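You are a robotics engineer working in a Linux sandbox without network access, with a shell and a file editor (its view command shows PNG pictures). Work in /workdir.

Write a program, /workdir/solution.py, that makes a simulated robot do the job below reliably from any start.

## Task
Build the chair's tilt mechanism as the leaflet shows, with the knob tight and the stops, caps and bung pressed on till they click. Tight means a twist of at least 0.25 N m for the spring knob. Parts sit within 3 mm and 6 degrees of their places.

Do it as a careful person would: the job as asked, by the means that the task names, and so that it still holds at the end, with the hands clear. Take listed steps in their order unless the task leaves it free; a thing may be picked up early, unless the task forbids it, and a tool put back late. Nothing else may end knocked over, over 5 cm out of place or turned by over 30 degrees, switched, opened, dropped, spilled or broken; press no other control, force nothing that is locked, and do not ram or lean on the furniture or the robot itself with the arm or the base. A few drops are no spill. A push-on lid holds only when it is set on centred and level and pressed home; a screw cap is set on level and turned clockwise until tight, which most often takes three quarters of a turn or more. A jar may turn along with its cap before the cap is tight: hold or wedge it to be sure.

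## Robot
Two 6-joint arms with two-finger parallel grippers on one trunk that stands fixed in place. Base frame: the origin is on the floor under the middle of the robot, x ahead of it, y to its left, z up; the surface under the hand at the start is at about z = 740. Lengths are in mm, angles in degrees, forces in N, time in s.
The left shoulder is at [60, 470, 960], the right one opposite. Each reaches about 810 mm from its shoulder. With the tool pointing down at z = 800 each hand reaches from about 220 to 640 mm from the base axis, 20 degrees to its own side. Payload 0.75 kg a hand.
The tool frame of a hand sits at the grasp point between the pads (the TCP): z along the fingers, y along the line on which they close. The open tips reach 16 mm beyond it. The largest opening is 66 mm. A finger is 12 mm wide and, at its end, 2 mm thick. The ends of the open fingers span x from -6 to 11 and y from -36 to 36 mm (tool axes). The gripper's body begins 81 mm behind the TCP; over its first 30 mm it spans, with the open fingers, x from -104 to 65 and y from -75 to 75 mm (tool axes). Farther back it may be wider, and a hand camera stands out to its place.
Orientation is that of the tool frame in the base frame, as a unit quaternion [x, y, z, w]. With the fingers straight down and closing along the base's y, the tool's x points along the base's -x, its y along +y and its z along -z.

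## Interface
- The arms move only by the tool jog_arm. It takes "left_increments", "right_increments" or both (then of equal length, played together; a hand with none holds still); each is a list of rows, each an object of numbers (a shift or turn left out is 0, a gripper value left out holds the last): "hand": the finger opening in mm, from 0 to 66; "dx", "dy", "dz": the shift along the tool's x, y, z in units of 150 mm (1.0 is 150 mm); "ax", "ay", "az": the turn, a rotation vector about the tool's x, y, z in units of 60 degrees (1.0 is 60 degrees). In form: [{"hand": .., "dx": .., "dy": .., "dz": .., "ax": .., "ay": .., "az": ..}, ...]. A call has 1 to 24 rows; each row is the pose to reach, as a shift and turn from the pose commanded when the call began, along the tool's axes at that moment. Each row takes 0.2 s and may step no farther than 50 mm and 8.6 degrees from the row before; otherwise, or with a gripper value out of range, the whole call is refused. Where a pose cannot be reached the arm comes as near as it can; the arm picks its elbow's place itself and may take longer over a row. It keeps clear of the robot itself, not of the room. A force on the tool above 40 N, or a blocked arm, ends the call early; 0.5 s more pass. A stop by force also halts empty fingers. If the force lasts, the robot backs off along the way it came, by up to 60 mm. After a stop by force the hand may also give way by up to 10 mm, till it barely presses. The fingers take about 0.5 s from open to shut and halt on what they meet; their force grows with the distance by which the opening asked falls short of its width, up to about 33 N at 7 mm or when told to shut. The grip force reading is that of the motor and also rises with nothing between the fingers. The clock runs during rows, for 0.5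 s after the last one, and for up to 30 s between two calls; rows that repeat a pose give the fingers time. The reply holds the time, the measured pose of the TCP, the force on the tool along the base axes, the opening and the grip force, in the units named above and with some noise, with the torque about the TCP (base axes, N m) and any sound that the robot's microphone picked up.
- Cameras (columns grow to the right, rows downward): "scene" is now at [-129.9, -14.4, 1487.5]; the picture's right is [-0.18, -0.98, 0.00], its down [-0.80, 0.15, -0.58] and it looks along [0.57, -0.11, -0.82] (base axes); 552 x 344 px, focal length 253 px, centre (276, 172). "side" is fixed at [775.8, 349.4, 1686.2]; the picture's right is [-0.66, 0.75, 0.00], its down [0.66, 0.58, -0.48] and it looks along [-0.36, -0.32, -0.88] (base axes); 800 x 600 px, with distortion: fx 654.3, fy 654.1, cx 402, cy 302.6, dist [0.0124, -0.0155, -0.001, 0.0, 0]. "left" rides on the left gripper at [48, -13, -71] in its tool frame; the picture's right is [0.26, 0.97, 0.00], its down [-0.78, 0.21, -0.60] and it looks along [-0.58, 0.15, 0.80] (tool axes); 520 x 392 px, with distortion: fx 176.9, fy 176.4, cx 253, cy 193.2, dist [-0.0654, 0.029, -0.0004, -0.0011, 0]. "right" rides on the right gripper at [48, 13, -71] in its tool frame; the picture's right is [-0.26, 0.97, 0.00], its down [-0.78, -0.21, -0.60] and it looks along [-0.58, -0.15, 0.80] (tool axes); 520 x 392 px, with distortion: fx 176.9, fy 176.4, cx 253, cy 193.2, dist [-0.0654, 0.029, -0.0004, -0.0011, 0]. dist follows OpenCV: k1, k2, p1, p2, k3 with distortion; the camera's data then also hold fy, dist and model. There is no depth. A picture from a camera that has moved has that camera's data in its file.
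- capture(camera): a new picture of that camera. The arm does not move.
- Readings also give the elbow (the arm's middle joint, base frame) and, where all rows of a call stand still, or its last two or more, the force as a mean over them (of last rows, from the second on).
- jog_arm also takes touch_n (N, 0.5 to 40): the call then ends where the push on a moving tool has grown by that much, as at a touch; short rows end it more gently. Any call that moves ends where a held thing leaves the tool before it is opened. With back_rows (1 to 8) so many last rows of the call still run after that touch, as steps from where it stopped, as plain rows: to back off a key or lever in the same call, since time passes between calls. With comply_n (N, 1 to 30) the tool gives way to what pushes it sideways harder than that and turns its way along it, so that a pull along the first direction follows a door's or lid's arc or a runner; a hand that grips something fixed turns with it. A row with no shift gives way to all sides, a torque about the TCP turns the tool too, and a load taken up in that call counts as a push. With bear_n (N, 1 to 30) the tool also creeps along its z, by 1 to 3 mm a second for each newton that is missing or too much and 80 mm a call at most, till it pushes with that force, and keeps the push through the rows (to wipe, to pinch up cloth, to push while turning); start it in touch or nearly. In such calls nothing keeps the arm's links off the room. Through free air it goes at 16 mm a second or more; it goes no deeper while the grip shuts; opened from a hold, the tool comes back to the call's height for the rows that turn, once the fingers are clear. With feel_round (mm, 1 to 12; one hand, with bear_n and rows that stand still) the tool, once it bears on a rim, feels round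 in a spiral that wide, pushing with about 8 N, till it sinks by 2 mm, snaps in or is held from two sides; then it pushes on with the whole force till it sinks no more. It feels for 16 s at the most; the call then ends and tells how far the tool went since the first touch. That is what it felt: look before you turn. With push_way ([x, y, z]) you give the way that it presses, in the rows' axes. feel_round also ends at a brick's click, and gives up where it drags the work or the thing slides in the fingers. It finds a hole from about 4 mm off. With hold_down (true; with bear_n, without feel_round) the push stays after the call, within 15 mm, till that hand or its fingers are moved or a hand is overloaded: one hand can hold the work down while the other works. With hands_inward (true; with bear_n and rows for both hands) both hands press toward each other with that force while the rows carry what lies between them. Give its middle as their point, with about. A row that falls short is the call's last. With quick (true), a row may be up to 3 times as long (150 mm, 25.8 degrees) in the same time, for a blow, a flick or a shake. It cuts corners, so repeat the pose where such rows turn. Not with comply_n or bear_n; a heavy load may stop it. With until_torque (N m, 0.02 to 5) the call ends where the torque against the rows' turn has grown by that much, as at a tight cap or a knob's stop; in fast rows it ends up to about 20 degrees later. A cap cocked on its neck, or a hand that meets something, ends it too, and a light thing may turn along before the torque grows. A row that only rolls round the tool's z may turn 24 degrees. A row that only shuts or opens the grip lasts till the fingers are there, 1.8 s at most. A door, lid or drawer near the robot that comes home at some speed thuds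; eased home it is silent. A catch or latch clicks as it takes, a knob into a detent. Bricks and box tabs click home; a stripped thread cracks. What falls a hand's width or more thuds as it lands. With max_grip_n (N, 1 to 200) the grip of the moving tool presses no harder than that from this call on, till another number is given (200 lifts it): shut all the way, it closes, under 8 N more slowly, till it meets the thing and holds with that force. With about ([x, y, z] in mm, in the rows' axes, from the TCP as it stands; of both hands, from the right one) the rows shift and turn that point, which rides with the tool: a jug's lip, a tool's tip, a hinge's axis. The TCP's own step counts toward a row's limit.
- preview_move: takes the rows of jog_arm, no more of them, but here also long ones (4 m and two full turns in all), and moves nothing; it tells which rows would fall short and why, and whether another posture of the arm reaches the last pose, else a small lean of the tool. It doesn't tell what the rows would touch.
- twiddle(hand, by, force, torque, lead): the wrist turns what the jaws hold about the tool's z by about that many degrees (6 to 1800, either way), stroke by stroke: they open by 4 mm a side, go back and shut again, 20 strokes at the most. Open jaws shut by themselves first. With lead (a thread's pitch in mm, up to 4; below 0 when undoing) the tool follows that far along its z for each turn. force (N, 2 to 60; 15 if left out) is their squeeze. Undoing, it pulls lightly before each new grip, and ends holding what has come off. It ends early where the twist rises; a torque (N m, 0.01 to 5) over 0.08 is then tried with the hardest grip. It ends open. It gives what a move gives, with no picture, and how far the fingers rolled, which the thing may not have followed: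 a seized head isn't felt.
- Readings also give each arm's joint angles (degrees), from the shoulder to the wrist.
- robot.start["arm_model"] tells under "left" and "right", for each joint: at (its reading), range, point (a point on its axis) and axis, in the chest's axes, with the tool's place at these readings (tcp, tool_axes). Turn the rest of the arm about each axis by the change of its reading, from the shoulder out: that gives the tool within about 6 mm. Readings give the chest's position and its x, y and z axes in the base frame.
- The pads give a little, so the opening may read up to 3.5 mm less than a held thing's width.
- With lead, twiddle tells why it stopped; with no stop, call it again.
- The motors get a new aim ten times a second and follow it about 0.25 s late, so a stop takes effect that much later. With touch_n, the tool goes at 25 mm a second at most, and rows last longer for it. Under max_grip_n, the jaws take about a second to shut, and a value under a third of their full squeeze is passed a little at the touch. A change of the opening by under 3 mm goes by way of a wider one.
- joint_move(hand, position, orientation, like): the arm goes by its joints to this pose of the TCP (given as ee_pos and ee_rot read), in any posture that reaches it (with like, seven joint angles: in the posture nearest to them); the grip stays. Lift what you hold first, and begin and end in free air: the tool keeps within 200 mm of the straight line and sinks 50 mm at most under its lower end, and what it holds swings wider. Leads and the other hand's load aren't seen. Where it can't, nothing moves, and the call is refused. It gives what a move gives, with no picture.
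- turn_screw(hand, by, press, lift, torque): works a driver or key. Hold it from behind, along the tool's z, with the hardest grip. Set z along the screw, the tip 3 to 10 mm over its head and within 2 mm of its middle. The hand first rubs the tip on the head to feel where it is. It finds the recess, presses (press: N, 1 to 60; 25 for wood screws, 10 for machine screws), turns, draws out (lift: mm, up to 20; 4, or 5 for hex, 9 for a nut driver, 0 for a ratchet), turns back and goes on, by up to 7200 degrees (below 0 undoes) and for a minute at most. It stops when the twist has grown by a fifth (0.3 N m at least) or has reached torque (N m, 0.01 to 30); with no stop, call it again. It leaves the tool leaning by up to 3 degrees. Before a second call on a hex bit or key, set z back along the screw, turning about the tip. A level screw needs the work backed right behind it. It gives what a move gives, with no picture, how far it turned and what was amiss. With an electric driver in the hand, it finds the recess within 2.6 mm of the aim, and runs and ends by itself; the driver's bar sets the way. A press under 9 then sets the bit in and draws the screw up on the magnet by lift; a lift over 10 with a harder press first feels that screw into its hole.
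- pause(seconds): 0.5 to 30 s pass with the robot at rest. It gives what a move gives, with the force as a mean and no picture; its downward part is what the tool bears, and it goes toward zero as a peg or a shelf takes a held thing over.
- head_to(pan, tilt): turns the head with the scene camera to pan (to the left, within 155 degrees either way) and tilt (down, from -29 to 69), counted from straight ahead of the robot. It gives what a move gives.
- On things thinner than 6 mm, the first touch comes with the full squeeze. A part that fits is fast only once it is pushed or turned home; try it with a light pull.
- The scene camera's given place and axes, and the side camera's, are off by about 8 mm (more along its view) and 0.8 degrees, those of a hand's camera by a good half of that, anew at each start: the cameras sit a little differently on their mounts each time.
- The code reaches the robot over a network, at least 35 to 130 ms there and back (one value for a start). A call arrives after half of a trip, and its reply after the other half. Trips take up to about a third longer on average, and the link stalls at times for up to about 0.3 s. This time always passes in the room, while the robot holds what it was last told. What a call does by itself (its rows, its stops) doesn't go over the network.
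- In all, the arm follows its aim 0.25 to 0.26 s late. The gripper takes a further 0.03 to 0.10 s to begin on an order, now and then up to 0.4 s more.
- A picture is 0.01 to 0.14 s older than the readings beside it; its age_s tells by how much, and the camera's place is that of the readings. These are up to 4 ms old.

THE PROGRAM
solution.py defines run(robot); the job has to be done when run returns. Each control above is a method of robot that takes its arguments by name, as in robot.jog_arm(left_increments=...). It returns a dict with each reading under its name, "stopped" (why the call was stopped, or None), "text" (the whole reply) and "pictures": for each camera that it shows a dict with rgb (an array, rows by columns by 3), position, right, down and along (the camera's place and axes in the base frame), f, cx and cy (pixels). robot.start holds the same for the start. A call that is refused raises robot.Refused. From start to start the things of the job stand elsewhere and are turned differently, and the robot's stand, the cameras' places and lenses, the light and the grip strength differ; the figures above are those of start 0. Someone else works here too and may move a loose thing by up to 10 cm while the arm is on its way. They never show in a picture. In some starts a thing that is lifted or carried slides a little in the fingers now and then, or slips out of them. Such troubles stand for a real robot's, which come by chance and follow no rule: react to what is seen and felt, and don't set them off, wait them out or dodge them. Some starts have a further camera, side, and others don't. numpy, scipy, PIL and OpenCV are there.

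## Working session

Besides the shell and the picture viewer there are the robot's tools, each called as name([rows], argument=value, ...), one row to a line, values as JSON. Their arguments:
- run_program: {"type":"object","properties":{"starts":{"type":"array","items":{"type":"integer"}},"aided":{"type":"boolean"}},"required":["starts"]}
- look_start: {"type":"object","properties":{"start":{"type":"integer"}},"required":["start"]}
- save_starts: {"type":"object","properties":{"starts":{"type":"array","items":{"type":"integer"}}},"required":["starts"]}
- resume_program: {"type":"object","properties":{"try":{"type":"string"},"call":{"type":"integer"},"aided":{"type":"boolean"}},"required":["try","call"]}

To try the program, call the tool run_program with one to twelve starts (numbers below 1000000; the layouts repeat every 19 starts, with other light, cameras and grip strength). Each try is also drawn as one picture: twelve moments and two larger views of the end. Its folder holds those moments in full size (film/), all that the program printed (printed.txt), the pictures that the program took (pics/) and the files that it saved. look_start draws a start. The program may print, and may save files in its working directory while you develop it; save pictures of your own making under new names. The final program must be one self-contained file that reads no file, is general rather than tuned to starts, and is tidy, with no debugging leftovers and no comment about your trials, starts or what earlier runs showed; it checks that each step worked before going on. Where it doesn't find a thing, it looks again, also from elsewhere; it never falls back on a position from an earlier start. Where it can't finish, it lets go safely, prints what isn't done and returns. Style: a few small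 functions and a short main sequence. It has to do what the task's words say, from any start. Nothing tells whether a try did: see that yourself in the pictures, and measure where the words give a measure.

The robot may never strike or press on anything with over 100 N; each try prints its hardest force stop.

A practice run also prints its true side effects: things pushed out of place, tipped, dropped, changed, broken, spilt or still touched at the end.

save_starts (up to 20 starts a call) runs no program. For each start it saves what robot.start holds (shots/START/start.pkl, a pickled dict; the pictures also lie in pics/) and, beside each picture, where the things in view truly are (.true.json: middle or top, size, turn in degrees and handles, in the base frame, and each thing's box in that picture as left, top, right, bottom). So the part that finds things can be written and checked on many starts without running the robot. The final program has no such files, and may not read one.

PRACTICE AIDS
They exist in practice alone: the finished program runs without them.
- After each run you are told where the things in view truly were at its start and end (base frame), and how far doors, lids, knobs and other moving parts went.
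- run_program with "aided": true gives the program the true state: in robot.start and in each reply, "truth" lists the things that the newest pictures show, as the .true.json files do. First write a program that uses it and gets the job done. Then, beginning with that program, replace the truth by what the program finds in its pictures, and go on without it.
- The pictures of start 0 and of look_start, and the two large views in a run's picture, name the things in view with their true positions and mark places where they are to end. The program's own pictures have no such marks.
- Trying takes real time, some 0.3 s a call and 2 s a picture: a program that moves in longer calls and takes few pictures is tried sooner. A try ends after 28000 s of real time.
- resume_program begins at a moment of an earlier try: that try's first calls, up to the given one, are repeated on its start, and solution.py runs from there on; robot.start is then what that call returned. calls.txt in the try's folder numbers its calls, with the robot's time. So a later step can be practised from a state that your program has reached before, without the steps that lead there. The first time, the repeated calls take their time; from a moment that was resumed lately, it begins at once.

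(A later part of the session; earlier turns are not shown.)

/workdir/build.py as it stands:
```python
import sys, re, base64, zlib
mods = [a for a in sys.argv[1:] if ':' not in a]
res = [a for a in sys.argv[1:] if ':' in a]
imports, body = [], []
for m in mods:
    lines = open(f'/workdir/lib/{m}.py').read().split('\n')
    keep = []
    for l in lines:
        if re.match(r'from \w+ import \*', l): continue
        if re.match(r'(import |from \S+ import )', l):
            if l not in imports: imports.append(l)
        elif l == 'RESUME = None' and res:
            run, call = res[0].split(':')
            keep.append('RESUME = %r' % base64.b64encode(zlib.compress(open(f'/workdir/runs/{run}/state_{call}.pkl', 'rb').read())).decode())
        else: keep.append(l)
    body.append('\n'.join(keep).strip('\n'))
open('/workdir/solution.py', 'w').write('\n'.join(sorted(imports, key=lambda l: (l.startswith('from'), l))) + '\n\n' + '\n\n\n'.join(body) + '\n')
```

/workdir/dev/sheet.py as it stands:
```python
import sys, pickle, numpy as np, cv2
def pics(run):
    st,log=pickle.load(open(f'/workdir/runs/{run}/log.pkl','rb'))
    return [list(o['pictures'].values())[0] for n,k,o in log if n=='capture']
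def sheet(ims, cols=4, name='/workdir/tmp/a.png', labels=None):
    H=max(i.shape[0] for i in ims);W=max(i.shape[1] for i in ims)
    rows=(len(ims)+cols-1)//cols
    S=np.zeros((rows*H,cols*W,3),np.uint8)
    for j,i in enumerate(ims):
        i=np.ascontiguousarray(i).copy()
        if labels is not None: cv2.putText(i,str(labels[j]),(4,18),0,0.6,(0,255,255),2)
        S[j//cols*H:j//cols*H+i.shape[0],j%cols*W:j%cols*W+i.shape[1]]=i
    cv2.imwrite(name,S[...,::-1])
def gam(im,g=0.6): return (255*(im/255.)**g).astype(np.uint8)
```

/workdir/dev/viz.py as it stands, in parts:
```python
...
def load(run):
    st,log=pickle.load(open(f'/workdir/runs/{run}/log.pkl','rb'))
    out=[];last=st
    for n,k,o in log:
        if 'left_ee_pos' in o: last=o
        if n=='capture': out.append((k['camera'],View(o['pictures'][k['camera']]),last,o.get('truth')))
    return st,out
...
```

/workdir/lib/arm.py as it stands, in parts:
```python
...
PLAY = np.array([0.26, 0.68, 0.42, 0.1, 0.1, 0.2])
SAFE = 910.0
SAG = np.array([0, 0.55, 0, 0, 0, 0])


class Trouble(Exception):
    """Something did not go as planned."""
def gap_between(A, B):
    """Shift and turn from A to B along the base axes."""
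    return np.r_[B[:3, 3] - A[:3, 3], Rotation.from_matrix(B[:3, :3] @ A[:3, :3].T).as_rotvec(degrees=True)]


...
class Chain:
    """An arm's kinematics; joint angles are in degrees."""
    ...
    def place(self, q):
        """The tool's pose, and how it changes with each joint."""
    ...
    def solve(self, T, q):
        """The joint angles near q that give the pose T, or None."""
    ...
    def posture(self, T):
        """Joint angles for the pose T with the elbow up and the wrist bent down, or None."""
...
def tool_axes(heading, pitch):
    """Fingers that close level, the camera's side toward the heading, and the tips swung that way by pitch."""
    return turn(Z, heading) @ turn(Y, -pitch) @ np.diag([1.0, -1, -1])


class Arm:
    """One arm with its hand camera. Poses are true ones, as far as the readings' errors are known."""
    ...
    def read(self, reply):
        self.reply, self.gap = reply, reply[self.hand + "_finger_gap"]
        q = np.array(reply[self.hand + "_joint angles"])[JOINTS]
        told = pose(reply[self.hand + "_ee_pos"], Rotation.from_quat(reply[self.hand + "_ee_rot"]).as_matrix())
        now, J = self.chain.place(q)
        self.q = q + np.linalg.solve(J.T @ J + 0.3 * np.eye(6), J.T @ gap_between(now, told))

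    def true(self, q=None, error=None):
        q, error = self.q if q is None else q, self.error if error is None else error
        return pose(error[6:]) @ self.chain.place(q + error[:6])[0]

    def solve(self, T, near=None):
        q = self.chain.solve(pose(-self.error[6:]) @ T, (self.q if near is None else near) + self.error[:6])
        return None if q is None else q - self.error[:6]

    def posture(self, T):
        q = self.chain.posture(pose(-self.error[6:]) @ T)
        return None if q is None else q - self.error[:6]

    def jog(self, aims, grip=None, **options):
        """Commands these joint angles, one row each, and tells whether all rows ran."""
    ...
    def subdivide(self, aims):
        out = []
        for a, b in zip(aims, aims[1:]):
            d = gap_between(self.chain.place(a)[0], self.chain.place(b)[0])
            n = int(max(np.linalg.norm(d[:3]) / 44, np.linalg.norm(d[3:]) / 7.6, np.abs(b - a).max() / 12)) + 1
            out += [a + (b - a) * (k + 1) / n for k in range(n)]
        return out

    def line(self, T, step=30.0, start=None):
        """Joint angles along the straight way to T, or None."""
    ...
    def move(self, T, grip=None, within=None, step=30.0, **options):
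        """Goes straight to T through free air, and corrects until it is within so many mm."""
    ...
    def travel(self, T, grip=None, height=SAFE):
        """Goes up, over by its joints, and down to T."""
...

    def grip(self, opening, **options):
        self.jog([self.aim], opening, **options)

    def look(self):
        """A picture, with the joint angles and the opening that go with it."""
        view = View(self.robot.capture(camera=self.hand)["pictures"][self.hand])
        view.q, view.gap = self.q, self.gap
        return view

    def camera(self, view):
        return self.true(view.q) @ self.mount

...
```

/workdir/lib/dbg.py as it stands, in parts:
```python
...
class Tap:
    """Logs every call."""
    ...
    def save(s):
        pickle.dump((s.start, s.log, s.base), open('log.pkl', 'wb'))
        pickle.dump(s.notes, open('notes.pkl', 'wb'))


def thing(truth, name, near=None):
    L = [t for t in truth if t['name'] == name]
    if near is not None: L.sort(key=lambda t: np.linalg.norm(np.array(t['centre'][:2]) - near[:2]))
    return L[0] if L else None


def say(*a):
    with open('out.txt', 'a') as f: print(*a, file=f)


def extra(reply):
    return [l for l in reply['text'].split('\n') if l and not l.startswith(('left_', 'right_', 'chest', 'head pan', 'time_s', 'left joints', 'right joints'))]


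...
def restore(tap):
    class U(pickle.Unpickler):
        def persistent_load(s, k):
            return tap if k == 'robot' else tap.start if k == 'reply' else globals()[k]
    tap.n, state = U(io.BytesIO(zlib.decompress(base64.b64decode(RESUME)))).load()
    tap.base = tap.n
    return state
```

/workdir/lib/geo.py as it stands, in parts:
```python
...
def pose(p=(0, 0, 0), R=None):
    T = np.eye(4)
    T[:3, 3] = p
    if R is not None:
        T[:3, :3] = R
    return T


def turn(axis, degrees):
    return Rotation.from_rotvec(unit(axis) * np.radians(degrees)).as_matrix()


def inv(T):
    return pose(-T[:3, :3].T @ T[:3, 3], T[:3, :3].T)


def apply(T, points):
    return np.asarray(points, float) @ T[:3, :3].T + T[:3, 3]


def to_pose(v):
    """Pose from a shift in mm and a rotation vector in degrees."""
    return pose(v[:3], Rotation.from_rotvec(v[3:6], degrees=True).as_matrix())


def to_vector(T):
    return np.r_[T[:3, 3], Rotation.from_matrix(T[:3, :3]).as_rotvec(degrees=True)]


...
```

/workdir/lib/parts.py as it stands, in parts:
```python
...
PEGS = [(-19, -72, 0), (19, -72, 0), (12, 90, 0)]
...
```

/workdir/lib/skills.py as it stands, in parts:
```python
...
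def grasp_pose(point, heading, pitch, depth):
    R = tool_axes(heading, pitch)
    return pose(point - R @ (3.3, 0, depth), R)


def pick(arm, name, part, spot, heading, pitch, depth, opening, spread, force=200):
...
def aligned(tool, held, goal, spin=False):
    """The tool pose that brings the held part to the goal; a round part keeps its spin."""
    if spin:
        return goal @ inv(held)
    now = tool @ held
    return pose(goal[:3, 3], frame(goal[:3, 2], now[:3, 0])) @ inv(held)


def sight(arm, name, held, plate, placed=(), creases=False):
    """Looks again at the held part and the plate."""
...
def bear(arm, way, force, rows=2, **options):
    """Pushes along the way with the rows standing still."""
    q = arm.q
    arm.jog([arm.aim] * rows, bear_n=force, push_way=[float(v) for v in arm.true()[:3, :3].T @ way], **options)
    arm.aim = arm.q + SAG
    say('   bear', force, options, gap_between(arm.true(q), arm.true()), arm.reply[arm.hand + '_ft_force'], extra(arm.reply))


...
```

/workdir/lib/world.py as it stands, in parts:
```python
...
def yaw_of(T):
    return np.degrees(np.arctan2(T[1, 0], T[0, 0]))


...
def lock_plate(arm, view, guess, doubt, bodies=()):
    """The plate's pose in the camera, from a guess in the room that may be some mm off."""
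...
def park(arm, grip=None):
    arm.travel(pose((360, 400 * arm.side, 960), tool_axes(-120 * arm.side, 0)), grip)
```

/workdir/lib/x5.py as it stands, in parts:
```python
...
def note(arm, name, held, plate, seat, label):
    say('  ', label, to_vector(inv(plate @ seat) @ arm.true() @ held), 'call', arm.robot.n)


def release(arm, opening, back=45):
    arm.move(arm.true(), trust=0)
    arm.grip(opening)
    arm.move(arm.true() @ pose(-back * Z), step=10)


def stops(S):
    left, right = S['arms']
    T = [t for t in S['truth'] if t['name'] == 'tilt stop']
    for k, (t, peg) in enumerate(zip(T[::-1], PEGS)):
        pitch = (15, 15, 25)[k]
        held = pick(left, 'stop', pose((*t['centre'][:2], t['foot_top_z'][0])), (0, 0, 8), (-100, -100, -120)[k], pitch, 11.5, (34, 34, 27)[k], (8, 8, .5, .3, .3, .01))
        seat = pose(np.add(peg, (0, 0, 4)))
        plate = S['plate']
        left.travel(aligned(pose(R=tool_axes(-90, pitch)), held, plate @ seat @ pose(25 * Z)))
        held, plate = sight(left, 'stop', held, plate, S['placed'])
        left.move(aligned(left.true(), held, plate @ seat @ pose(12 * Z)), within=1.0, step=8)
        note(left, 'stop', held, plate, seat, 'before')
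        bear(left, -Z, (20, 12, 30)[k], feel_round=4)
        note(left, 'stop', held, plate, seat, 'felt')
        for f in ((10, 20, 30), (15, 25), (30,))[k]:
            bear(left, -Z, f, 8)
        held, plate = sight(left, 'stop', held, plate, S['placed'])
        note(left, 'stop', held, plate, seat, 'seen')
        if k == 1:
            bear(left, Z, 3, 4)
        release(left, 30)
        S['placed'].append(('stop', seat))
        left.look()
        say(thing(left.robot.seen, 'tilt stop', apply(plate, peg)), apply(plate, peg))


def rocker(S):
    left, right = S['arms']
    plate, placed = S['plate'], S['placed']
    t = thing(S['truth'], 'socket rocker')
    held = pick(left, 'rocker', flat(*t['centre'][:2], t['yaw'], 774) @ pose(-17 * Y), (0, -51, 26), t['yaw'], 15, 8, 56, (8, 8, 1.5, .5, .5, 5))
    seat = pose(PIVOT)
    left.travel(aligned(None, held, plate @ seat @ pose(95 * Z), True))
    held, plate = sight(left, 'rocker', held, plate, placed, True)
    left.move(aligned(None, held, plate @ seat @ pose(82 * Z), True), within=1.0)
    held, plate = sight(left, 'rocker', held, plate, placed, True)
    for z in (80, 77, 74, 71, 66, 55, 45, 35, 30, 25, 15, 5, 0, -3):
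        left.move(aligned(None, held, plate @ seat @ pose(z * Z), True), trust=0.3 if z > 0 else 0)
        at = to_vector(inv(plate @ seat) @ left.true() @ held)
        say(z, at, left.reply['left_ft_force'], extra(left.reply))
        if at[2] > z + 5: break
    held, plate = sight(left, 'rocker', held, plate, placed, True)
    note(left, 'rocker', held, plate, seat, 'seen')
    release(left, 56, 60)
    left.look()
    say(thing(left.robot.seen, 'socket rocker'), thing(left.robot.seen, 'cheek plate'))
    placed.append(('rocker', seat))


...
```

```bash
cd /workdir; cat runs/010_start15/out.txt | cut -c1-330; python show.py 010_start15
```

```text
   refine stop [ 3.11  1.12  0.12  0.03  0.   -0.  ] (74, 74) [0.11 0.11 0.45 0.29 0.3  0.01]
grasp stop off [ 0.46 -0.4  -0.53 -0.13 -0.14  0.07]
   gap 16.8 32.9 []
   lifted gap 16.8 []
   refine stop [-0.24 -0.01 -0.83  0.44  0.13  0.12] (36, 47) [0.49 0.33 1.12 1.73 2.35 1.98]
   plate [-1.44 -0.66 -0.11  0.06  0.57  0.24] (108, 125) [0.3  0.14 0.39 0.22 0.23 0.14]
   before [ -0.44   0.28  11.16   0.45   0.11 100.06] call 46
   bear 20 {'feel_round': 4} [  0.21  -1.52 -11.39  -0.52   0.02  -0.13] [-0.7, 0.5, -2.2] ['the left tool went since the first touch: [0.0, -1.1, -1.3]', 'heard: snap', 'stopped in row 2 (left hand): it sank and bears again, or is held from two sides; the commanded pose is now the measured one']
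   felt [ 1.36  0.46 -0.17 -0.02 -0.26 99.93] call 47
   bear 10 {} [ 0.18 -0.07 -0.03 -0.17  0.09 -0.02] [-5.1, 7.4, 10.2] []
   bear 20 {} [ 0.02 -1.   -1.21 -0.29 -0.03 -0.02] [-7.3, 12.4, 19.5] []
   bear 30 {} [ 0.79 -1.89 -0.01 -0.45 -0.06 -0.05] [1.6, -0.8, 2.0] ['heard: pop', 'stops so far: 1, the hardest at 40 N', 'stopped in row 5 (left hand): the force on the tool passed its limit at 40 N (the readings are from after the stop); the commanded pose is now the measured one']
   refine stop [-2.25  0.48  0.06  0.19 -1.05  0.04] (30, 49) [0.62 0.44 1.22 1.87 2.42 1.99]
   plate [3.47 1.54 0.76 0.26 0.2  0.36] (81, 98) [0.34 0.12 0.26 0.22 0.23 0.16]
   seen [-1.45 -0.44 -2.48 -0.11 -0.24 99.49] call 51
{'name': 'tilt stop', 'centre': [339.0, 1.0, 750.0], 'size': [17.0, 17.0, 12.0], 'yaw': -114.0, 'tilt': 0, 'foot_top_z': [744.0, 756.0]} [342.26   2.26 740.46]
   refine stop [ 2.97  1.    0.03 -0.01  0.03  0.  ] (76, 76) [0.12 0.1  0.45 0.29 0.3  0.01]
grasp stop off [ 0.11 -0.05  0.32 -0.06  0.08  0.04]
   gap 16.8 32.6 ['stops so far: 1, the hardest at 40 N']
   lifted gap 16.8 ['stops so far: 1, the hardest at 40 N']
   refine stop [ 0.67 -0.07 -0.94  0.94 -2.46  0.26] (37, 45) [0.43 0.34 0.99 1.8  1.56 1.99]
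   plate [0.92 1.21 0.87 0.28 0.38 0.7 ] (142, 146) [0.17 0.19 0.24 0.1  0.33 0.05]
   before [-0.21 -0.   12.3   0.08  0.03 99.2 ] call 72
   bear 12 {'feel_round': 4} [  0.15  -2.   -11.94  -2.3   -0.86  -0.36] [1.7, -2.1, 3.9] ['the left tool went since the first touch: [-1.0, 2.3, -7.7]', 'stops so far: 1, the hardest at 40 N', 'stopped in row 2 (left hand): it sank and bears again, or is held from two sides; the commanded pose is now the measured one']
   felt [ 2.53  0.27  0.66 -1.29 -2.4  98.84] call 73
   bear 15 {} [ 1.08 -2.74 -0.67 -0.93 -0.29  0.07] [-9.3, 15.2, 17.0] ['stops so far: 1, the hardest at 40 N']
   bear 25 {} [ 1.52 -3.1  -0.01 -0.76 -0.1   0.12] [0.6, 0.6, 2.1] ['stops so far: 2, the hardest at 40 N', 'stopped in row 8 (left hand): the force on the tool passed its limit at 40 N (the readings are from after the stop); the commanded pose is now the measured one']
   refine stop [-0.32  0.71 -1.76 -0.87 -2.5  -0.31] (46, 46) [0.36 0.33 0.74 1.73 1.44 1.97]
   plate [ 4.7   1.85 -0.11 -0.    0.35  1.48] (109, 114) [0.29 0.29 0.23 0.08 0.4  0.05]
   seen [ 1.33 -0.14  2.   -1.25 -1.59 97.56] call 76
   bear 3 {} [-1.17  1.47  1.33  0.39  0.28 -0.28] [4.1, -6.5, -6.1] ['stops so far: 2, the hardest at 40 N']
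{'name': 'tilt stop', 'centre': [343.0, -43.0, 751.0], 'size': [17.0, 17.0, 12.0], 'yaw': 58.0, 'tilt': 0, 'foot_top_z': [745.0, 757.0]} [345.26 -41.29 740.12]
   refine stop [ 3.03 -0.31 -0.32 -0.02  0.05  0.  ] (72, 72) [0.16 0.13 0.47 0.3  0.3  0.01]
grasp stop off [-0.36 -0.61 -0.55  0.16 -0.11 -0.1 ]
   gap 16.8 33.0 ['stops so far: 2, the hardest at 40 N']
   lifted gap 16.8 ['stops so far: 2, the hardest at 40 N']
[(35, 'l'), (44, 'l*'), (50, 'l*'), (54, 'l'), (56, 'l'), (67, 'l*'), (75, 'l*'), (80, 'l'), (83, 'l')]
```

```bash
cd /workdir; cat > lib/t_kp.py <<'E'
from dbg import *
import sys
for run in ('009_start15','008_start2','005_start0'):
    st,log,*b=pickle.load(open(f'/workdir/runs/{run}/log.pkl','rb'))
    class R: start=st
    for hand in ('left','right'):
        a=Arm(R,hand); T=a.chain.place(a.q)[0]; qc=a.q.copy(); D=[]
        for n,k,o in log:
            if n!='jog_arm': continue
            a.read(o)
            if hand+'_increments' not in k: continue
            if o['stopped'] or 'bear_n' in k: break
            for r in k[hand+'_increments']:
                Tn=T@to_pose(np.array([r.get(c,0) for c in ('dx','dy','dz','ax','ay','az')])*(150,150,150,60,60,60))
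                s=a.chain.solve(Tn,qc)
                if s is not None: qc=s
            T=Tn
            J=a.chain.place(a.q)[1]
            f=np.array(o.get(hand+'_mean force',o[hand+'_ft_force']));t=np.array(o[hand+'_ft_torque'])
            tau=np.degrees(J[:3]).T@f/1000+J[3:].T@t
            D.append(np.r_[np.radians(qc-a.q),-tau])
        D=np.array(D)
        if len(D)<6: continue
        print(run,hand,len(D))
        for j in range(6):
            A=np.c_[D[:,j],np.ones(len(D))];c=np.linalg.lstsq(A,D[:,6+j],rcond=None)[0]
            print('  J',j,'kp %.1f off %.2f  resid %.3f  range tau %.2f %.2f  corr %.2f'%(c[0],c[1],np.std(A@c-D[:,6+j]),D[:,6+j].min(),D[:,6+j].max(),np.corrcoef(D[:,j],D[:,6+j])[0,1]))
E
cd lib; python t_kp.py
```

```text
009_start15 left 56
  J 0 kp 70.8 off 0.01  resid 0.561  range tau -1.19 2.05  corr 0.57
  J 1 kp 120.6 off 0.71  resid 1.455  range tau -2.67 6.51  corr 0.82
  J 2 kp 153.2 off -0.27  resid 1.602  range tau -3.50 6.72  corr 0.76
  J 3 kp 5.1 off -0.08  resid 0.263  range tau -0.86 0.51  corr 0.21
  J 4 kp 50.2 off 0.14  resid 1.149  range tau -3.08 2.38  corr 0.24
  J 5 kp 3.1 off -0.03  resid 0.072  range tau -0.29 0.13  corr 0.42
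009_start15 right 10
  J 0 kp -2.6 off 0.42  resid 0.650  range tau -0.55 1.41  corr -0.02
  J 1 kp -22.0 off -0.63  resid 0.477  range tau -1.66 0.29  corr -0.44
  J 2 kp 153.0 off -0.39  resid 2.266  range tau -3.72 2.85  corr 0.49
  J 3 kp 0.2 off -0.04  resid 0.245  range tau -0.57 0.31  corr 0.01
  J 4 kp 139.1 off 0.32  resid 1.854  range tau -3.11 2.52  corr 0.31
  J 5 kp 2.9 off -0.00  resid 0.062  range tau -0.09 0.11  corr 0.41
008_start2 left 55
  J 0 kp 72.9 off 0.59  resid 0.291  range tau -0.20 1.39  corr 0.63
  J 1 kp 12.7 off -0.26  resid 0.257  range tau -1.06 0.23  corr 0.13
  J 2 kp 161.4 off 0.83  resid 0.495  range tau -0.41 2.34  corr 0.65
  J 3 kp 5.9 off -0.05  resid 0.096  range tau -0.29 0.22  corr 0.17
  J 4 kp 129.8 off 1.54  resid 0.375  range tau -0.02 1.72  corr 0.40
  J 5 kp 6.9 off 0.02  resid 0.034  range tau -0.05 0.16  corr 0.80
005_start0 left 41
  J 0 kp 52.6 off -0.00  resid 0.772  range tau -1.64 1.50  corr 0.33
  J 1 kp 47.4 off -0.15  resid 0.643  range tau -2.20 1.42  corr 0.67
  J 2 kp 108.3 off -0.27  resid 1.595  range tau -3.38 2.09  corr 0.49
  J 3 kp 5.1 off 0.05  resid 0.219  range tau -0.36 0.45  corr 0.13
  J 4 kp 119.6 off 0.21  resid 1.303  range tau -3.08 2.15  corr 0.34
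  J 5 kp 5.3 off -0.00  resid 0.049  range tau -0.12 0.16  corr 0.64
005_start0 right 42
  J 0 kp 68.8 off -0.11  resid 0.713  range tau -1.82 1.35  corr 0.41
  J 1 kp 37.2 off -0.17  resid 0.755  range tau -2.59 1.90  corr 0.53
  J 2 kp 122.9 off -0.41  resid 1.727  range tau -3.11 3.01  corr 0.55
  J 3 kp 10.7 off 0.07  resid 0.227  range tau -0.47 0.42  corr 0.27
  J 4 kp 72.5 off 0.06  resid 1.403  range tau -3.07 2.27  corr 0.25
  J 5 kp 3.4 off 0.00  resid 0.045  range tau -0.10 0.13  corr 0.43
```

```bash
cd /workdir; cat >> lib/t_kp.py <<'E'
        if run=='009_start15' and hand=='left':
            for d in D[36:]: print(np.degrees(d[:6]),d[6:])
E
cd lib; python t_kp.py | sed -n 8,28p
```

```text
[-0.31  0.13  1.    0.13  0.01 -0.34] [-0.83  1.1  -0.29 -0.14 -0.45  0.04]
[ 0.08  0.11  1.14  0.17 -0.4  -0.36] [-0.09  1.82  0.07 -0.09 -0.62  0.02]
[-0.5  -1.5   0.89  0.19  0.03 -0.29] [ 0.44 -0.44  2.17 -0.01  1.63  0.04]
[-0.13  0.08  0.93  0.12 -0.76 -0.25] [ 0.08  0.59 -0.62  0.06 -0.53  0.02]
[ 0.26  0.08 -0.29 -0.64 -0.13 -0.11] [-0.27 -0.55 -2.59  0.1  -1.44 -0.03]
[ 0.25 -0.16 -0.46 -1.35  0.35  0.93] [-0.13 -1.02 -2.16 -0.01 -0.98 -0.12]
[ 0.24 -1.07 -0.22 -0.58 -0.47  0.58] [ 0.43 -2.08 -1.22  0.19 -0.24  0.02]
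[ 0.16  0.54  0.35 -0.06  0.01 -0.13] [ 0.15  0.51  0.65 -0.01  0.22 -0.  ]
[-0.3   0.46 -0.37 -0.67 -0.24  0.15] [-0.7  -0.15 -2.01 -0.03 -1.13 -0.05]
[ 0.31  0.34 -0.32 -0.46 -0.23  0.13] [ 0.1  -0.37 -2.57  0.06 -1.46 -0.09]
[ 0.36 -1.13  0.58 -0.59 -0.06  0.34] [ 0.05 -0.6   1.66 -0.13  1.13 -0.05]
[ 0.34 -1.05  0.31 -0.68  0.22  0.44] [ 0.4   1.04  2.86 -0.14  1.41 -0.04]
[ 0.32 -1.04  0.29 -0.69  0.24  0.43] [ 0.47  1.53  3.19 -0.13  1.51 -0.03]
[ 0.21 -1.06 -0.32 -0.55 -0.1   0.37] [ 0.2  -1.82 -0.57  0.12  0.05  0.05]
[ 0.02  0.8  -0.43 -0.13  0.42  0.56] [ 0.01  1.68  1.28 -0.2   0.32 -0.08]
[-0.16  0.37  0.69  0.39 -0.6  -0.47] [ 0.08  2.1   1.87 -0.2   0.59 -0.01]
[ 0.52 -0.89 -0.17 -0.07  0.53 -0.01] [ 0.67  0.11  2.47 -0.14  1.55 -0.02]
[ 0.45 -0.62 -0.96 -0.08  0.19  0.35] [ 0.37 -2.66 -2.4   0.31 -0.74 -0.02]
[ 0.41 -0.47 -0.46  0.32 -0.42  0.1 ] [-0.15 -1.32 -1.57  0.24 -0.69  0.06]
[ 0.2   0.36  0.59  0.06 -0.59  0.01] [-0.02  1.18  0.25 -0.17 -0.14 -0.12]
009_start15 right 10
```

```bash
cd /workdir; cat > lib/x6.py <<'E'
from skills import *
STIFF = np.array([43, 265, 227, 10, 37, 10.4]) * 0.75


def load(arm, f, q0, rows=3):
    J = arm.chain.place(q0)[1]
    tau = np.degrees(J[:3]).T @ f / 1000
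    aim = q0 + SAG + np.degrees(tau / STIFF)
    arm.jog(arm.subdivide([arm.aim, aim]) + [aim] * rows)
    J = arm.chain.place(arm.q)[1]
    F, t = np.array(arm.reply[arm.hand + '_mean force']), np.array(arm.reply[arm.hand + '_ft_torque'])
    say('load', f, 'moved', gap_between(arm.true(q0), arm.true()), 'F', F, extra(arm.reply))
    arm.robot.notes.append(('load', arm.hand, aim, arm.q, -(np.degrees(J[:3]).T @ F / 1000 + J[3:].T @ t)))


def run(robot):
    robot = Tap(robot)
    try:
        S = restore(robot)
        left, right = S['arms']
        plate = S['plate']
        for arm, spot, h, p in ((left, (500, 130, 741), -90, 30), (right, (450, -135, 741), 90, 10)):
            T = grasp_pose(np.array(spot), h, p, 17)
            arm.travel(pose(25 * Z) @ T, 0)
            arm.move(pose(3 * Z) @ T, step=8)
            arm.move(pose(-3 * Z) @ T, trust=0)
            q0 = arm.q
            for f in ((0, 0, -5), (0, 0, -10), (0, 0, -15), (0, 0, -20), (4, 0, -20), (8, 0, -20), (0, 0, -20), (-4, 0, -20), (-8, 0, -20), (0, 0, -20), (0, 4, -20), (0, 8, -20), (0, 0, -20), (0, -4, -20), (0, -8, -20), (0, 0, -10), (0, 0, 0)):
                load(arm, np.array(f, float), q0)
            arm.move(pose(40 * Z) @ T)
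        park(left)
        T = grasp_pose(apply(plate, (38.2, -10, 28)), 0 + 180, 0, 6)
        say('reach', right.posture(T), right.posture(grasp_pose(apply(plate, (38.2, -10, 28)), 0, 0, 6)))
        right.travel(pose(50 * Z) @ T, 50)
        view = right.look()
        seen, count, sd = lock_plate(right, view, plate, 6)
        plate = right.camera(view) @ seen
        T = grasp_pose(apply(plate, (38.2, -10, 26)), yaw_of(plate) - 90, 0, 6)
        right.move(T, 36, within=1.5, step=10)
        right.grip(0)
        right.jog([right.aim] * 2)
        say('gap', right.gap, right.reply['right_mean force'])
        q0, A = right.q, right.true()
        for z in (4, 8, 12, 18, 25, 35, 45):
            right.move(pose(z * Z) @ A, trust=0) if z == 4 else right.jog([right.solve(pose(z * Z) @ A) + SAG] * 3)
            say('lift', z, gap_between(A, right.true()), right.reply['right_mean force'], extra(right.reply))
        right.look()
        say(thing(robot.seen, 'cheek plate'))
        right.jog([right.solve(pose(20 * Z) @ A) + SAG, right.solve(pose(8 * Z) @ A) + SAG] + [right.solve(pose(4 * Z) @ A) + SAG] * 2)
        c = pose(plate[:3, 3])
        for a in (10, 20, 40, 60):
            G = pose(4 * Z) @ c @ pose(R=turn(Z, a)) @ inv(c) @ A
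            right.jog(right.subdivide([right.aim] + [q + SAG for q in right.line(G, start=right.aim - SAG)]) + [right.solve(G) + SAG] * 2)
            right.look()
            say('turn', a, gap_between(G, right.true()), right.reply['right_mean force'], right.reply['right_ft_torque'], right.gap, extra(right.reply), thing(robot.seen, 'cheek plate'))
        right.move(right.true(), trust=0)
        right.grip(40)
        right.move(pose(60 * Z) @ right.true())
    finally:
        robot.save()
E
python build.py geo edge parts arm world dbg skills x6 009_start15:34
```

```text
(no output)
```

resume_program(try="009_start15", call=34, aided=true)

```text
start 15: the program crashed; ended at 136 s after 49 calls; force stops 1, the hardest at 43 N; side effects: tilt base is still touched; picture: runs/011_start15/film.png
truly, at the start (base frame, mm): cheek plate middle [410.0, -15.0, 786.0], turned -90.0 degrees; socket rocker middle [549.0, 329.0, 785.0], turned -1.0 degrees; pivot bush middle [379.0, 311.0, 776.0], turned 89.0 degrees; pivot bush middle [345.0, -263.0, 776.0], turned 90.0 degrees; pivot pin middle [270.0, -333.0, 776.0], turned -25.0 degrees; paddle lever middle [304.0, 334.0, 776.0], turned -53.0 degrees; spring seat middle [420.0, -260.0, 766.0], turned -90.0 degrees; tension spring middle [585.0, -368.0, 762.0], turned 125.0 degrees; thrust washer middle [420.0, -402.0, 764.0], turned -90.0 degrees; tilt stop middle [341.0, 334.0, 758.0], turned -4.0 degrees; tilt stop middle [429.0, 98.0, 746.0], turned 40.0 degrees; tilt stop middle [361.0, 174.0, 746.0], turned -120.0 degrees; pin cap middle [381.0, 394.0, 776.0], turned 7.0 degrees; lever cap middle [345.0, -349.0, 776.0], turned 63.0 degrees; spring knob middle [312.0, -188.0, 756.0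], turned -89.0 degrees; socket bung middle [497.0, -452.0, 752.0], turned 45.0 degrees
truly, at the end (base frame, mm): cheek plate middle [409.0, -16.0, 786.0], turned -90.0 degrees; socket rocker middle [549.0, 329.0, 785.0], turned -1.0 degrees; pivot bush middle [379.0, 311.0, 776.0], turned 89.0 degrees; pivot bush middle [345.0, -263.0, 776.0], turned 90.0 degrees; pivot pin middle [270.0, -333.0, 776.0], turned -25.0 degrees; paddle lever middle [304.0, 334.0, 776.0], turned -52.0 degrees; spring seat middle [420.0, -260.0, 766.0], turned -90.0 degrees; tension spring middle [585.0, -368.0, 762.0], turned 125.0 degrees; thrust washer middle [420.0, -402.0, 764.0], turned -90.0 degrees; tilt stop middle [341.0, 334.0, 758.0], turned -4.0 degrees; tilt stop middle [429.0, 98.0, 746.0], turned 40.0 degrees; tilt stop middle [361.0, 174.0, 746.0], turned -120.0 degrees; pin cap middle [381.0, 394.0, 776.0], turned 7.0 degrees; lever cap middle [345.0, -349.0, 776.0], turned 63.0 degrees; spring knob middle [312.0, -188.0, 756.0], turned -89.0 degrees; socket bung middle [497.0, -452.0, 752.0], turned 45.0 degrees
Traceback (most recent call last):
  File "solution.py", line 840, in run
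    say('lift', z, gap_between(A, right.true()), right.reply['right_mean force'], extra(right.reply))
                                                 ~~~~~~~~~~~^^^^^^^^^^^^^^^^^^^^
KeyError: 'right_mean force'
```

```bash
cd /workdir; cat runs/011_start15/out.txt | cut -c1-330
```

```text
load [ 0.  0. -5.] moved [-0.45 -0.36 -0.07  1.04 -1.11 -1.63] F [ 2.28 -3.71  6.18] []
load [  0.   0. -10.] moved [-0.82 -0.87  0.36  2.39 -2.5  -3.45] F [ 1.37 -5.45 11.61] []
load [  0.   0. -15.] moved [-1.06 -1.23  0.46  4.01 -3.92 -5.1 ] F [ 3.02 -8.34 17.92] []
load [  0.   0. -20.] moved [-1.3  -1.48  0.58  5.25 -5.24 -6.68] F [  3.62 -10.99  26.03] []
load [  4.   0. -20.] moved [-1.13 -1.95  0.34  5.19 -5.74 -6.96] F [ -0.61 -12.14  29.7 ] []
load [  8.   0. -20.] moved [-1.08 -2.42  0.28  4.99 -5.9  -6.45] F [ -9.09 -12.87  29.63] []
load [  0.   0. -20.] moved [-1.65 -1.51  1.04  5.48 -6.1  -7.15] F [  1.14 -11.05  22.01] []
load [ -4.   0. -20.] moved [-1.94 -0.38  0.89  5.95 -6.1  -7.56] F [ 7.86 -8.37 24.11] []
load [ -8.   0. -20.] moved [-3.78  1.47  1.13  6.51 -5.69 -8.46] F [13.07 -5.66 25.57] []
load [  0.   0. -20.] moved [-3.17  0.36  0.89  6.17 -5.6  -8.09] F [ 3.62 -8.23 29.71] []
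load [  0.   4. -20.] moved [-3.7  -0.19  0.76  6.47 -5.94 -8.67] F [ -1.68 -18.86  30.35] []
load [  0.   8. -20.] moved [ -1.26   2.43   1.54   8.01  -7.52 -10.43] F [ -1.52 -26.34  29.68] ['stops so far: 1, the hardest at 43 N', 'stopped in row 3 (left hand): the force on the tool passed its limit at 43 N (the readings are from after the stop); the commanded pose is now the measured one']
load [  0.   0. -20.] moved [-37.99 -60.67  14.07   3.2   -6.07 -12.9 ] F [-6.21  4.18  0.96] ['stops so far: 1, the hardest at 43 N']
load [  0.  -4. -20.] moved [-58.04 -92.93  22.77   0.65  -5.1  -13.62] F [-6.47  4.68  0.98] ['stops so far: 1, the hardest at 43 N']
load [  0.  -8. -20.] moved [ -79.2  -120.93   30.33   -1.47   -4.42  -15.03] F [-6.52  5.55  1.77] ['stops so far: 1, the hardest at 43 N']
load [  0.   0. -10.] moved [-32.06 -77.86  31.67  -1.97  -4.93  -8.76] F [ 8.66 -6.08 -3.77] ['stops so far: 1, the hardest at 43 N']
load [0. 0. 0.] moved [-30.08 -92.03  60.    -6.92  -4.33  -5.9 ] F [ 5.04 -3.94 -3.4 ] ['stops so far: 1, the hardest at 43 N']
load [ 0.  0. -5.] moved [-0.19 -0.02 -0.02  0.07 -0.18  0.24] F [4.38 5.03 5.59] ['stops so far: 1, the hardest at 43 N']
load [  0.   0. -10.] moved [-0.19  0.02 -0.16 -0.22 -0.47  0.7 ] F [ 4.48  6.24 10.38] ['stops so far: 1, the hardest at 43 N']
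load [  0.   0. -15.] moved [-0.39  0.05 -0.21 -0.52 -0.8   1.16] F [ 5.79  8.32 13.49] ['stops so far: 1, the hardest at 43 N']
load [  0.   0. -20.] moved [-0.38  0.13 -0.24 -0.57 -0.97  1.39] F [ 9.07 11.13 17.21] ['stops so far: 1, the hardest at 43 N']
load [  4.   0. -20.] moved [-0.38 -0.21 -0.43 -1.14 -1.61  2.29] F [-4.7   9.28 23.64] ['stops so far: 1, the hardest at 43 N']
load [  8.   0. -20.] moved [-0.37 -0.32 -0.47 -1.96 -2.61  3.72] F [-14.28  10.51  27.9 ] ['stops so far: 1, the hardest at 43 N']
load [  0.   0. -20.] moved [-0.49  0.34 -0.45 -1.26 -1.76  2.59] F [ 3.03  5.07 18.49] ['stops so far: 1, the hardest at 43 N']
load [ -4.   0. -20.] moved [-1.91 -0.23 -0.48 -0.74 -0.5   1.09] F [10.9   2.54 18.14] ['stops so far: 1, the hardest at 43 N']
load [ -8.   0. -20.] moved [-7.85 -0.08 -0.23 -0.41  1.29  0.31] F [21.24  3.42 17.26] ['stops so far: 1, the hardest at 43 N']
load [  0.   0. -20.] moved [-8.24 -0.49 -0.27 -1.53 -0.29  1.99] F [ 4.41  7.08 22.4 ] ['stops so far: 1, the hardest at 43 N']
load [  0.   4. -20.] moved [-7.99 -0.41 -0.29 -0.33  0.19  0.68] F [ 4.19 -4.41 25.62] ['stops so far: 1, the hardest at 43 N']
load [  0.   8. -20.] moved [-7.67  0.09 -0.37  0.67  1.08 -1.11] F [ -0.64 -20.49  25.97] ['stops so far: 1, the hardest at 43 N']
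load [  0.   0. -20.] moved [-8.32 -0.29 -0.28 -1.37 -0.43  2.04] F [-3.41  1.53 21.83] ['stops so far: 1, the hardest at 43 N']
load [  0.  -4. -20.] moved [-8.38 -2.24 -0.34 -2.62 -0.83  3.56] F [-3.29 13.44 19.  ] ['stops so far: 1, the hardest at 43 N']
load [  0.  -8. -20.] moved [ -6.08 -10.66  -0.66  -4.7   -1.69   5.57] F [-4.   20.72 21.97] ['stops so far: 1, the hardest at 43 N']
load [  0.   0. -10.] moved [ -4.94 -10.78  -0.06  -1.48   0.47   0.95] F [-3.   -1.8  14.11] ['stops so far: 1, the hardest at 43 N']
load [0. 0. 0.] moved [-2.72 -5.54  0.79  0.05  0.01 -0.17] F [0.68 0.81 0.09] ['stops so far: 1, the hardest at 43 N']
reach [51.5  50.37 66.03 -1.76 61.9  50.91] [  52.05   49.51   67.76   -1.84   60.98 -128.5 ]
gap 13.9 [0.3, -0.26, 5.3]
```

```bash
cd /workdir; cat > lib/t_kp2.py <<'E'
from dbg import *
N=pickle.load(open('/workdir/runs/011_start15/notes.pkl','rb'))
for hand,n in (('left',11),('right',17)):
    D=np.array([np.r_[a-q-SAG,t] for _,h,a,q,t in N if h==hand][:n])
    print(hand)
    for d in D: print(d[:6],d[6:])
    for j in range(6):
        A=np.c_[np.radians(D[:,j]),np.ones(len(D))];c=np.linalg.lstsq(A,D[:,6+j],rcond=None)[0]
        print('  J',j,'kp %.1f off %.2f  resid %.3f  corr %.2f'%(c[0],c[1],np.std(A@c-D[:,6+j]),np.corrcoef(D[:,j],D[:,6+j])[0,1]))
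E
cd lib; python t_kp2.py
```

```text
left
[-0.4   0.89  0.65 -1.28  0.04  0.33] [-0.88  4.09  3.04 -1.07  0.38 -0.08]
[-0.95  1.88  1.29 -2.03  0.2   0.41] [-2.03  7.19  4.72 -1.6   0.33  0.06]
[-1.59  2.88  1.91 -2.37  0.49 -0.01] [-2.66 11.13  7.48 -2.38  0.84 -0.07]
[-2.1   3.87  2.39 -3.34  0.78  0.08] [-3.61 16.01 10.55 -3.24  1.26 -0.09]
[-4.43  3.72  1.73 -3.17 -0.37  0.65] [-5.7  17.12 10.2  -3.39  0.21  0.04]
[-6.74  3.65  0.91 -3.24 -1.39  0.61] [-8.98 15.52  7.47 -3.49 -1.75  0.16]
[-2.29  4.23  1.8  -3.07  1.6   0.61] [-4.34 13.74  9.01 -2.93  1.13 -0.01]
[-0.05  4.44  2.35 -2.66  2.92  0.39] [-0.9  15.94 11.43 -2.55  2.71 -0.  ]
[ 2.25  4.68  2.98 -2.14  3.53  0.36] [ 1.94 17.47 13.13 -2.15  3.84  0.07]
[-2.26  4.12  2.25 -1.99  0.36  0.35] [-2.64 17.56 10.97 -2.74  1.15  0.16]
[-5.64  4.25  2.46 -5.22  0.33  0.52] [-8.68 18.12 11.41 -4.74  0.49 -0.19]
  J 0 kp 72.3 off -0.72  resid 0.504  corr 0.99
  J 1 kp 213.6 off 0.90  resid 1.444  corr 0.95
  J 2 kp 225.8 off 1.61  resid 1.250  corr 0.91
  J 3 kp 51.9 off -0.24  resid 0.312  corr 0.94
  J 4 kp 55.3 off 0.22  resid 0.373  corr 0.96
  J 5 kp 9.5 off -0.06  resid 0.097  corr 0.33
right
[-0.02  0.83  0.23 -0.7   0.5   0.27] [-0.42  4.06  3.86 -0.45  1.28 -0.09]
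[-0.17  1.55  0.69 -0.88  0.79  0.25] [-0.85  6.7   5.46 -0.73  1.57 -0.1 ]
[-0.35  2.34  1.05 -1.02  1.15  0.22] [-1.22  8.77  7.18 -0.95  2.11 -0.1 ]
[-0.4   3.1   1.43 -1.56  1.51  0.31] [-1.12 11.52  9.8  -1.11  3.04 -0.2 ]
[-3.03  2.98  0.91 -2.75  0.31  0.31] [-4.92 12.15  6.7  -2.18  0.54 -0.3 ]
[-5.83  2.91  0.35 -3.4  -0.77  0.34] [-8.66 12.69  5.01 -3.09 -0.97 -0.24]
[-0.8   3.13  1.39 -0.27  1.71  0.33] [-1.06 10.7   7.14 -0.52  1.7   0.12]
[ 1.92  3.26  1.86  0.58  2.48 -0.03] [ 2.63 11.77  9.12  0.35  3.05  0.07]
[4.34 3.56 2.03 1.27 2.75 0.06] [ 5.76 12.95 12.09  1.01  4.76  0.05]
[-1.05  3.53  0.68 -0.94  0.76 -0.23] [-1.13 12.72  8.65 -1.    1.85 -0.12]
[ 2.17  3.53 -0.12  0.9   0.57  0.11] [ 2.94 12.69  6.5   0.59  0.55  0.1 ]
[ 5.36  3.3  -0.46  2.79 -0.23 -0.15] [ 7.37 10.31  1.53  2.28 -1.59  0.22]
[-1.05  3.61  0.49 -1.05  1.06 -0.07] [-1.6  10.71  5.04 -0.97  0.18 -0.12]
[-4.07  3.68  1.09 -2.99  1.21  0.06] [-5.94 10.96  7.39 -2.51  1.6  -0.25]
[-6.68  4.    1.16 -3.76  1.49  0.38] [-8.95 13.18  9.63 -3.39  2.45 -0.25]
[ 0.34  2.41 -0.87 -0.21 -0.06  0.48] [-0.29  6.2   2.11 -0.19 -0.53  0.01]
[ 0.34  0.95 -1.76 -0.24  0.78  0.46] [-0.1   0.18  0.35  0.    0.14  0.01]
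  J 0 kp 79.5 off -0.30  resid 0.344  corr 1.00
  J 1 kp 198.6 off -0.02  resid 1.493  corr 0.91
  J 2 kp 167.1 off 4.59  resid 1.282  corr 0.91
  J 3 kp 48.2 off -0.05  resid 0.149  corr 0.99
  J 4 kp 91.4 off -0.23  resid 0.681  corr 0.90
  J 5 kp -10.5 off -0.04  resid 0.143  corr -0.26
```

```bash
cd /workdir; cat > lib/t_kp3.py <<'E'
from dbg import *
N=pickle.load(open('/workdir/runs/011_start15/notes.pkl','rb'))
st,log=pickle.load(open('/workdir/runs/009_start15/log.pkl','rb'))
class R: start=st
D=[]
for hand,n in (('left',11),('right',15)):
    ch=Chain(st,hand)
    for _,h,a,q,t in [r for r in N if r[1]==hand][:n]:
        T,J=ch.place(q); Jv=np.degrees(J[:3])+np.cross(J[3:].T,T[:3,:3]@(0,0,16)).T
        D.append((hand=='right',np.radians(a-q-SAG),Jv/1000,t))
def res(x):
    K=x[:6];off=x[6:18].reshape(2,6);out=[]
    for (r,d,Jv,t) in D:
        tau=K*(d-np.radians(off[int(r)]))
        W=1/np.array([.3,1.2,.9,.12,.15,.06])
        f=np.linalg.lstsq(Jv.T*W[:,None],tau*W,rcond=None)[0]
        out+=list((Jv.T@f-tau)*W)+list((tau-t)/np.array([.6,1.5,1.5,.3,.7,.15]))
    return np.r_[out,x[6:18]/0.3]
s=least_squares(res,np.r_[78,205,205,50,60,30,np.zeros(12)])
print(s.x[:6],s.x[6:].reshape(2,6),np.sqrt(np.diag(np.linalg.inv(s.jac.T@s.jac)))[:6],np.std(s.fun))
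E
cd lib; python t_kp3.py
```

```text
[ 78.21 181.84 214.63  42.23  67.83  -0.84] [[ 0.25 -0.7  -0.45  0.92  0.01  0.03]
 [ 0.22 -0.33 -0.94  0.11 -0.17 -0.05]] [ 1.89  8.57 12.56  1.23  5.    1.89] 0.9971611110107936
```

```bash
cd /workdir; python - <<'E'
s=open('lib/arm.py').read()
s=s.replace('''SAG = np.array([0, 0.55, 0, 0, 0, 0])
''','''SAG = np.array([0, 0.55, 0, 0, 0, 0])
STIFFNESS = np.array([78, 190, 212, 44, 66, 25.0])
''')
s=s.replace('''    def grip(self, opening''','''    def push(self, force, q, at=(0, 0, 10), rows=2, steps=3):
        """Leans the soft joints beyond the angles q so far that a point of the tool pushes with this force."""
        T, J = self.chain.place(q)
        levers = np.degrees(J[:3]) + np.cross(J[3:].T, T[:3, :3] @ at).T
        lean = np.degrees(levers.T @ force / 1000 / STIFFNESS)
        aim = q + SAG + lean + 0.5 * np.clip(lean, -PLAY, PLAY)
        if not self.jog(self.subdivide(list(np.linspace(self.aim, aim, steps + 1))) + [aim] * rows):
            self.aim = self.q + SAG
            raise Trouble("the %s arm was stopped" % self.hand)

    def relax(self):
        self.push(np.zeros(3), self.q, rows=0, steps=2)

    def grip(self, opening''')
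open('lib/arm.py','w').write(s)
s=open('lib/dbg.py').read()
s=s.replace("'left joints', 'right joints'","'left joints', 'right joints', 'stops so far'")
open('lib/dbg.py','w').write(s)
s=open('lib/x5.py').read()
a=s.index("def stops(S)");b=s.index("def rocker(S)")
s=s[:a]+'''def enter(arm, name, held, plate, seat, depths, spin=False):
    for z in depths:
        arm.move(aligned(arm.true(), held, plate @ seat @ pose(z * Z), spin), trust=0.3 if z == depths[0] else 0)
        at = to_vector(inv(plate @ seat) @ arm.true() @ held)
        say('    ', z, at, arm.reply[arm.hand + '_ft_force'], extra(arm.reply))
        if at[2] > z + 3.5: return False
    return True


def press(arm, name, held, plate, seat, forces, until='snap'):
    q, way = arm.q, -(plate @ seat)[:3, 2]
    for f in forces:
        arm.push(way * f, q, held[:3, 3])
        say('     press', f, to_vector(inv(plate @ seat) @ arm.true() @ held), arm.reply[arm.hand + '_ft_force'], extra(arm.reply))
        if until in arm.reply['text']: break
    arm.relax()


def stops(S):
    left, right = S['arms']
    T = [t for t in S['truth'] if t['name'] == 'tilt stop']
    for k, (t, peg) in enumerate(zip(T[::-1], PEGS)):
        pitch = (15, 15, 25)[k]
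        held = pick(left, 'stop', pose((*t['centre'][:2], t['foot_top_z'][0])), (0, 0, 8), (-100, -100, -120)[k], pitch, 11.5, (34, 34, 27)[k], (8, 8, .5, .3, .3, .01))
        seat = pose(np.add(peg, (0, 0, 4)))
        plate = S['plate']
        left.travel(aligned(pose(R=tool_axes((-90, -90, -20)[k], pitch)), held, plate @ seat @ pose(25 * Z)))
        held, plate = sight(left, 'stop', held, plate, S['placed'])
        left.move(aligned(left.true(), held, plate @ seat @ pose(12 * Z)), within=1.0, step=8)
        note(left, 'stop', held, plate, seat, 'before')
        if not enter(left, 'stop', held, plate, seat, (9.5, 7, 4.5, 2, 0)):
            bear(left, -Z, 8, feel_round=4)
            note(left, 'stop', held, plate, seat, 'felt')
        press(left, 'stop', held, plate, seat, (4, 8, 12, 16, 20, 24))
        held, plate = sight(left, 'stop', held, plate, S['placed'])
        note(left, 'stop', held, plate, seat, 'seen')
        release(left, 30)
        S['placed'].append(('stop', seat))
        left.look()
        say(thing(left.robot.seen, 'tilt stop', apply(plate, peg)), apply(plate, peg))
        S['plate'] = plate


'''+s[b:]
open('lib/x5.py','w').write(s)
E
python - <<'E'
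import sys; sys.path.insert(0,'/workdir/lib')
from skills import *
st,log=pickle.load(open('/workdir/runs/009_start15/log.pkl','rb'))
class R: start=st
L=Arm(R,'left');Rr=Arm(R,'right')
for a in (L,Rr):
  for p in (0,10,25,40):
    print(a.hand,p,[h for h in range(-180,180,20) if a.posture(grasp_pose(np.array([503,-26,752.]),h,p,11)) is not None])
E
```

```text
left 0 []
left 10 []
left 25 [-60, -40, -20]
left 40 [-80, -60, -40, -20]
right 0 []
right 10 [20, 60]
right 25 [0, 20, 40, 60, 80, 100]
right 40 [0, 20, 60, 80, 100]
```

```bash
cd /workdir; sed -i 's/(-90, -90, -20)\[k\]/(-90, -90, -45)[k]/; s/pitch = (15, 15, 25)\[k\]/pitch = (15, 15, 30)[k]/' lib/x5.py; python build.py geo edge parts arm world dbg skills x5 009_start15:34
```

```text
(no output)
```

resume_program(try="009_start15", call=34, aided=true)

```text
start 15: the program crashed; ended at 158 s after 77 calls; force stops 0; side effects: tilt stop0 is still touched; picture: runs/012_start15/film.png
truly, at the start (base frame, mm): cheek plate middle [410.0, -15.0, 786.0], turned -90.0 degrees; socket rocker middle [549.0, 329.0, 785.0], turned -1.0 degrees; pivot bush middle [379.0, 311.0, 776.0], turned 89.0 degrees; pivot bush middle [345.0, -263.0, 776.0], turned 90.0 degrees; pivot pin middle [270.0, -333.0, 776.0], turned -25.0 degrees; paddle lever middle [304.0, 334.0, 776.0], turned -53.0 degrees; spring seat middle [420.0, -260.0, 766.0], turned -90.0 degrees; tension spring middle [585.0, -368.0, 762.0], turned 125.0 degrees; thrust washer middle [420.0, -402.0, 764.0], turned -90.0 degrees; tilt stop middle [341.0, 334.0, 758.0], turned -4.0 degrees; tilt stop middle [429.0, 98.0, 746.0], turned 40.0 degrees; tilt stop middle [361.0, 174.0, 746.0], turned -120.0 degrees; pin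 cap middle [381.0, 394.0, 776.0], turned 7.0 degrees; lever cap middle [345.0, -349.0, 776.0], turned 63.0 degrees; spring knob middle [312.0, -188.0, 756.0], turned -89.0 degrees; socket bung middle [497.0, -452.0, 752.0], turned 45.0 degrees
truly, at the end (base frame, mm): cheek plate middle [410.0, -15.0, 786.0], turned -90.0 degrees; socket rocker middle [549.0, 329.0, 785.0], turned -1.0 degrees; pivot bush middle [379.0, 311.0, 776.0], turned 89.0 degrees; pivot bush middle [345.0, -263.0, 776.0], turned 90.0 degrees; pivot pin middle [270.0, -333.0, 776.0], turned -25.0 degrees; paddle lever middle [304.0, 334.0, 776.0], turned -52.0 degrees; spring seat middle [420.0, -260.0, 766.0], turned -90.0 degrees; tension spring middle [585.0, -368.0, 762.0], turned 125.0 degrees; thrust washer middle [420.0, -402.0, 764.0], turned -90.0 degrees; tilt stop middle [340.0, 333.0, 792.0], turned -4.0 degrees; tilt stop middle [338.0, -34.0, 750.0], turned 51.0 degrees; tilt stop middle [338.0, 4.0, 750.0], turned -117.0 degrees; pin cap middle [381.0, 393.0, 776.0], turned -91.0 degrees; lever cap middle [345.0, -349.0, 776.0], turned 63.0 degrees; spring knob middle [312.0, -188.0, 756.0], turned -89.0 degrees; socket bung middle [497.0, -452.0, 752.0], turned 45.0 degrees
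Traceback (most recent call last):
  File "solution.py", line 892, in run
    steps[S['stage']](S)
    ~~~~~~~~~~~~~~~~~^^^
  File "solution.py", line 846, in stops
    left.travel(aligned(pose(R=tool_axes((-90, -90, -45)[k], pitch)), held, plate @ seat @ pose(25 * Z)))
    ~~~~~~~~~~~^^^^^^^^^^^^^^^^^^^^^^^^^^^^^^^^^^^^^^^^^^^^^^^^^^^^^^^^^^^^^^^^^^^^^^^^^^^^^^^^^^^^^^^^^^
  File "solution.py", line 535, in travel
    raise Trouble("a pose is out of reach")
<run_path>.Trouble: a pose is out of reach
```

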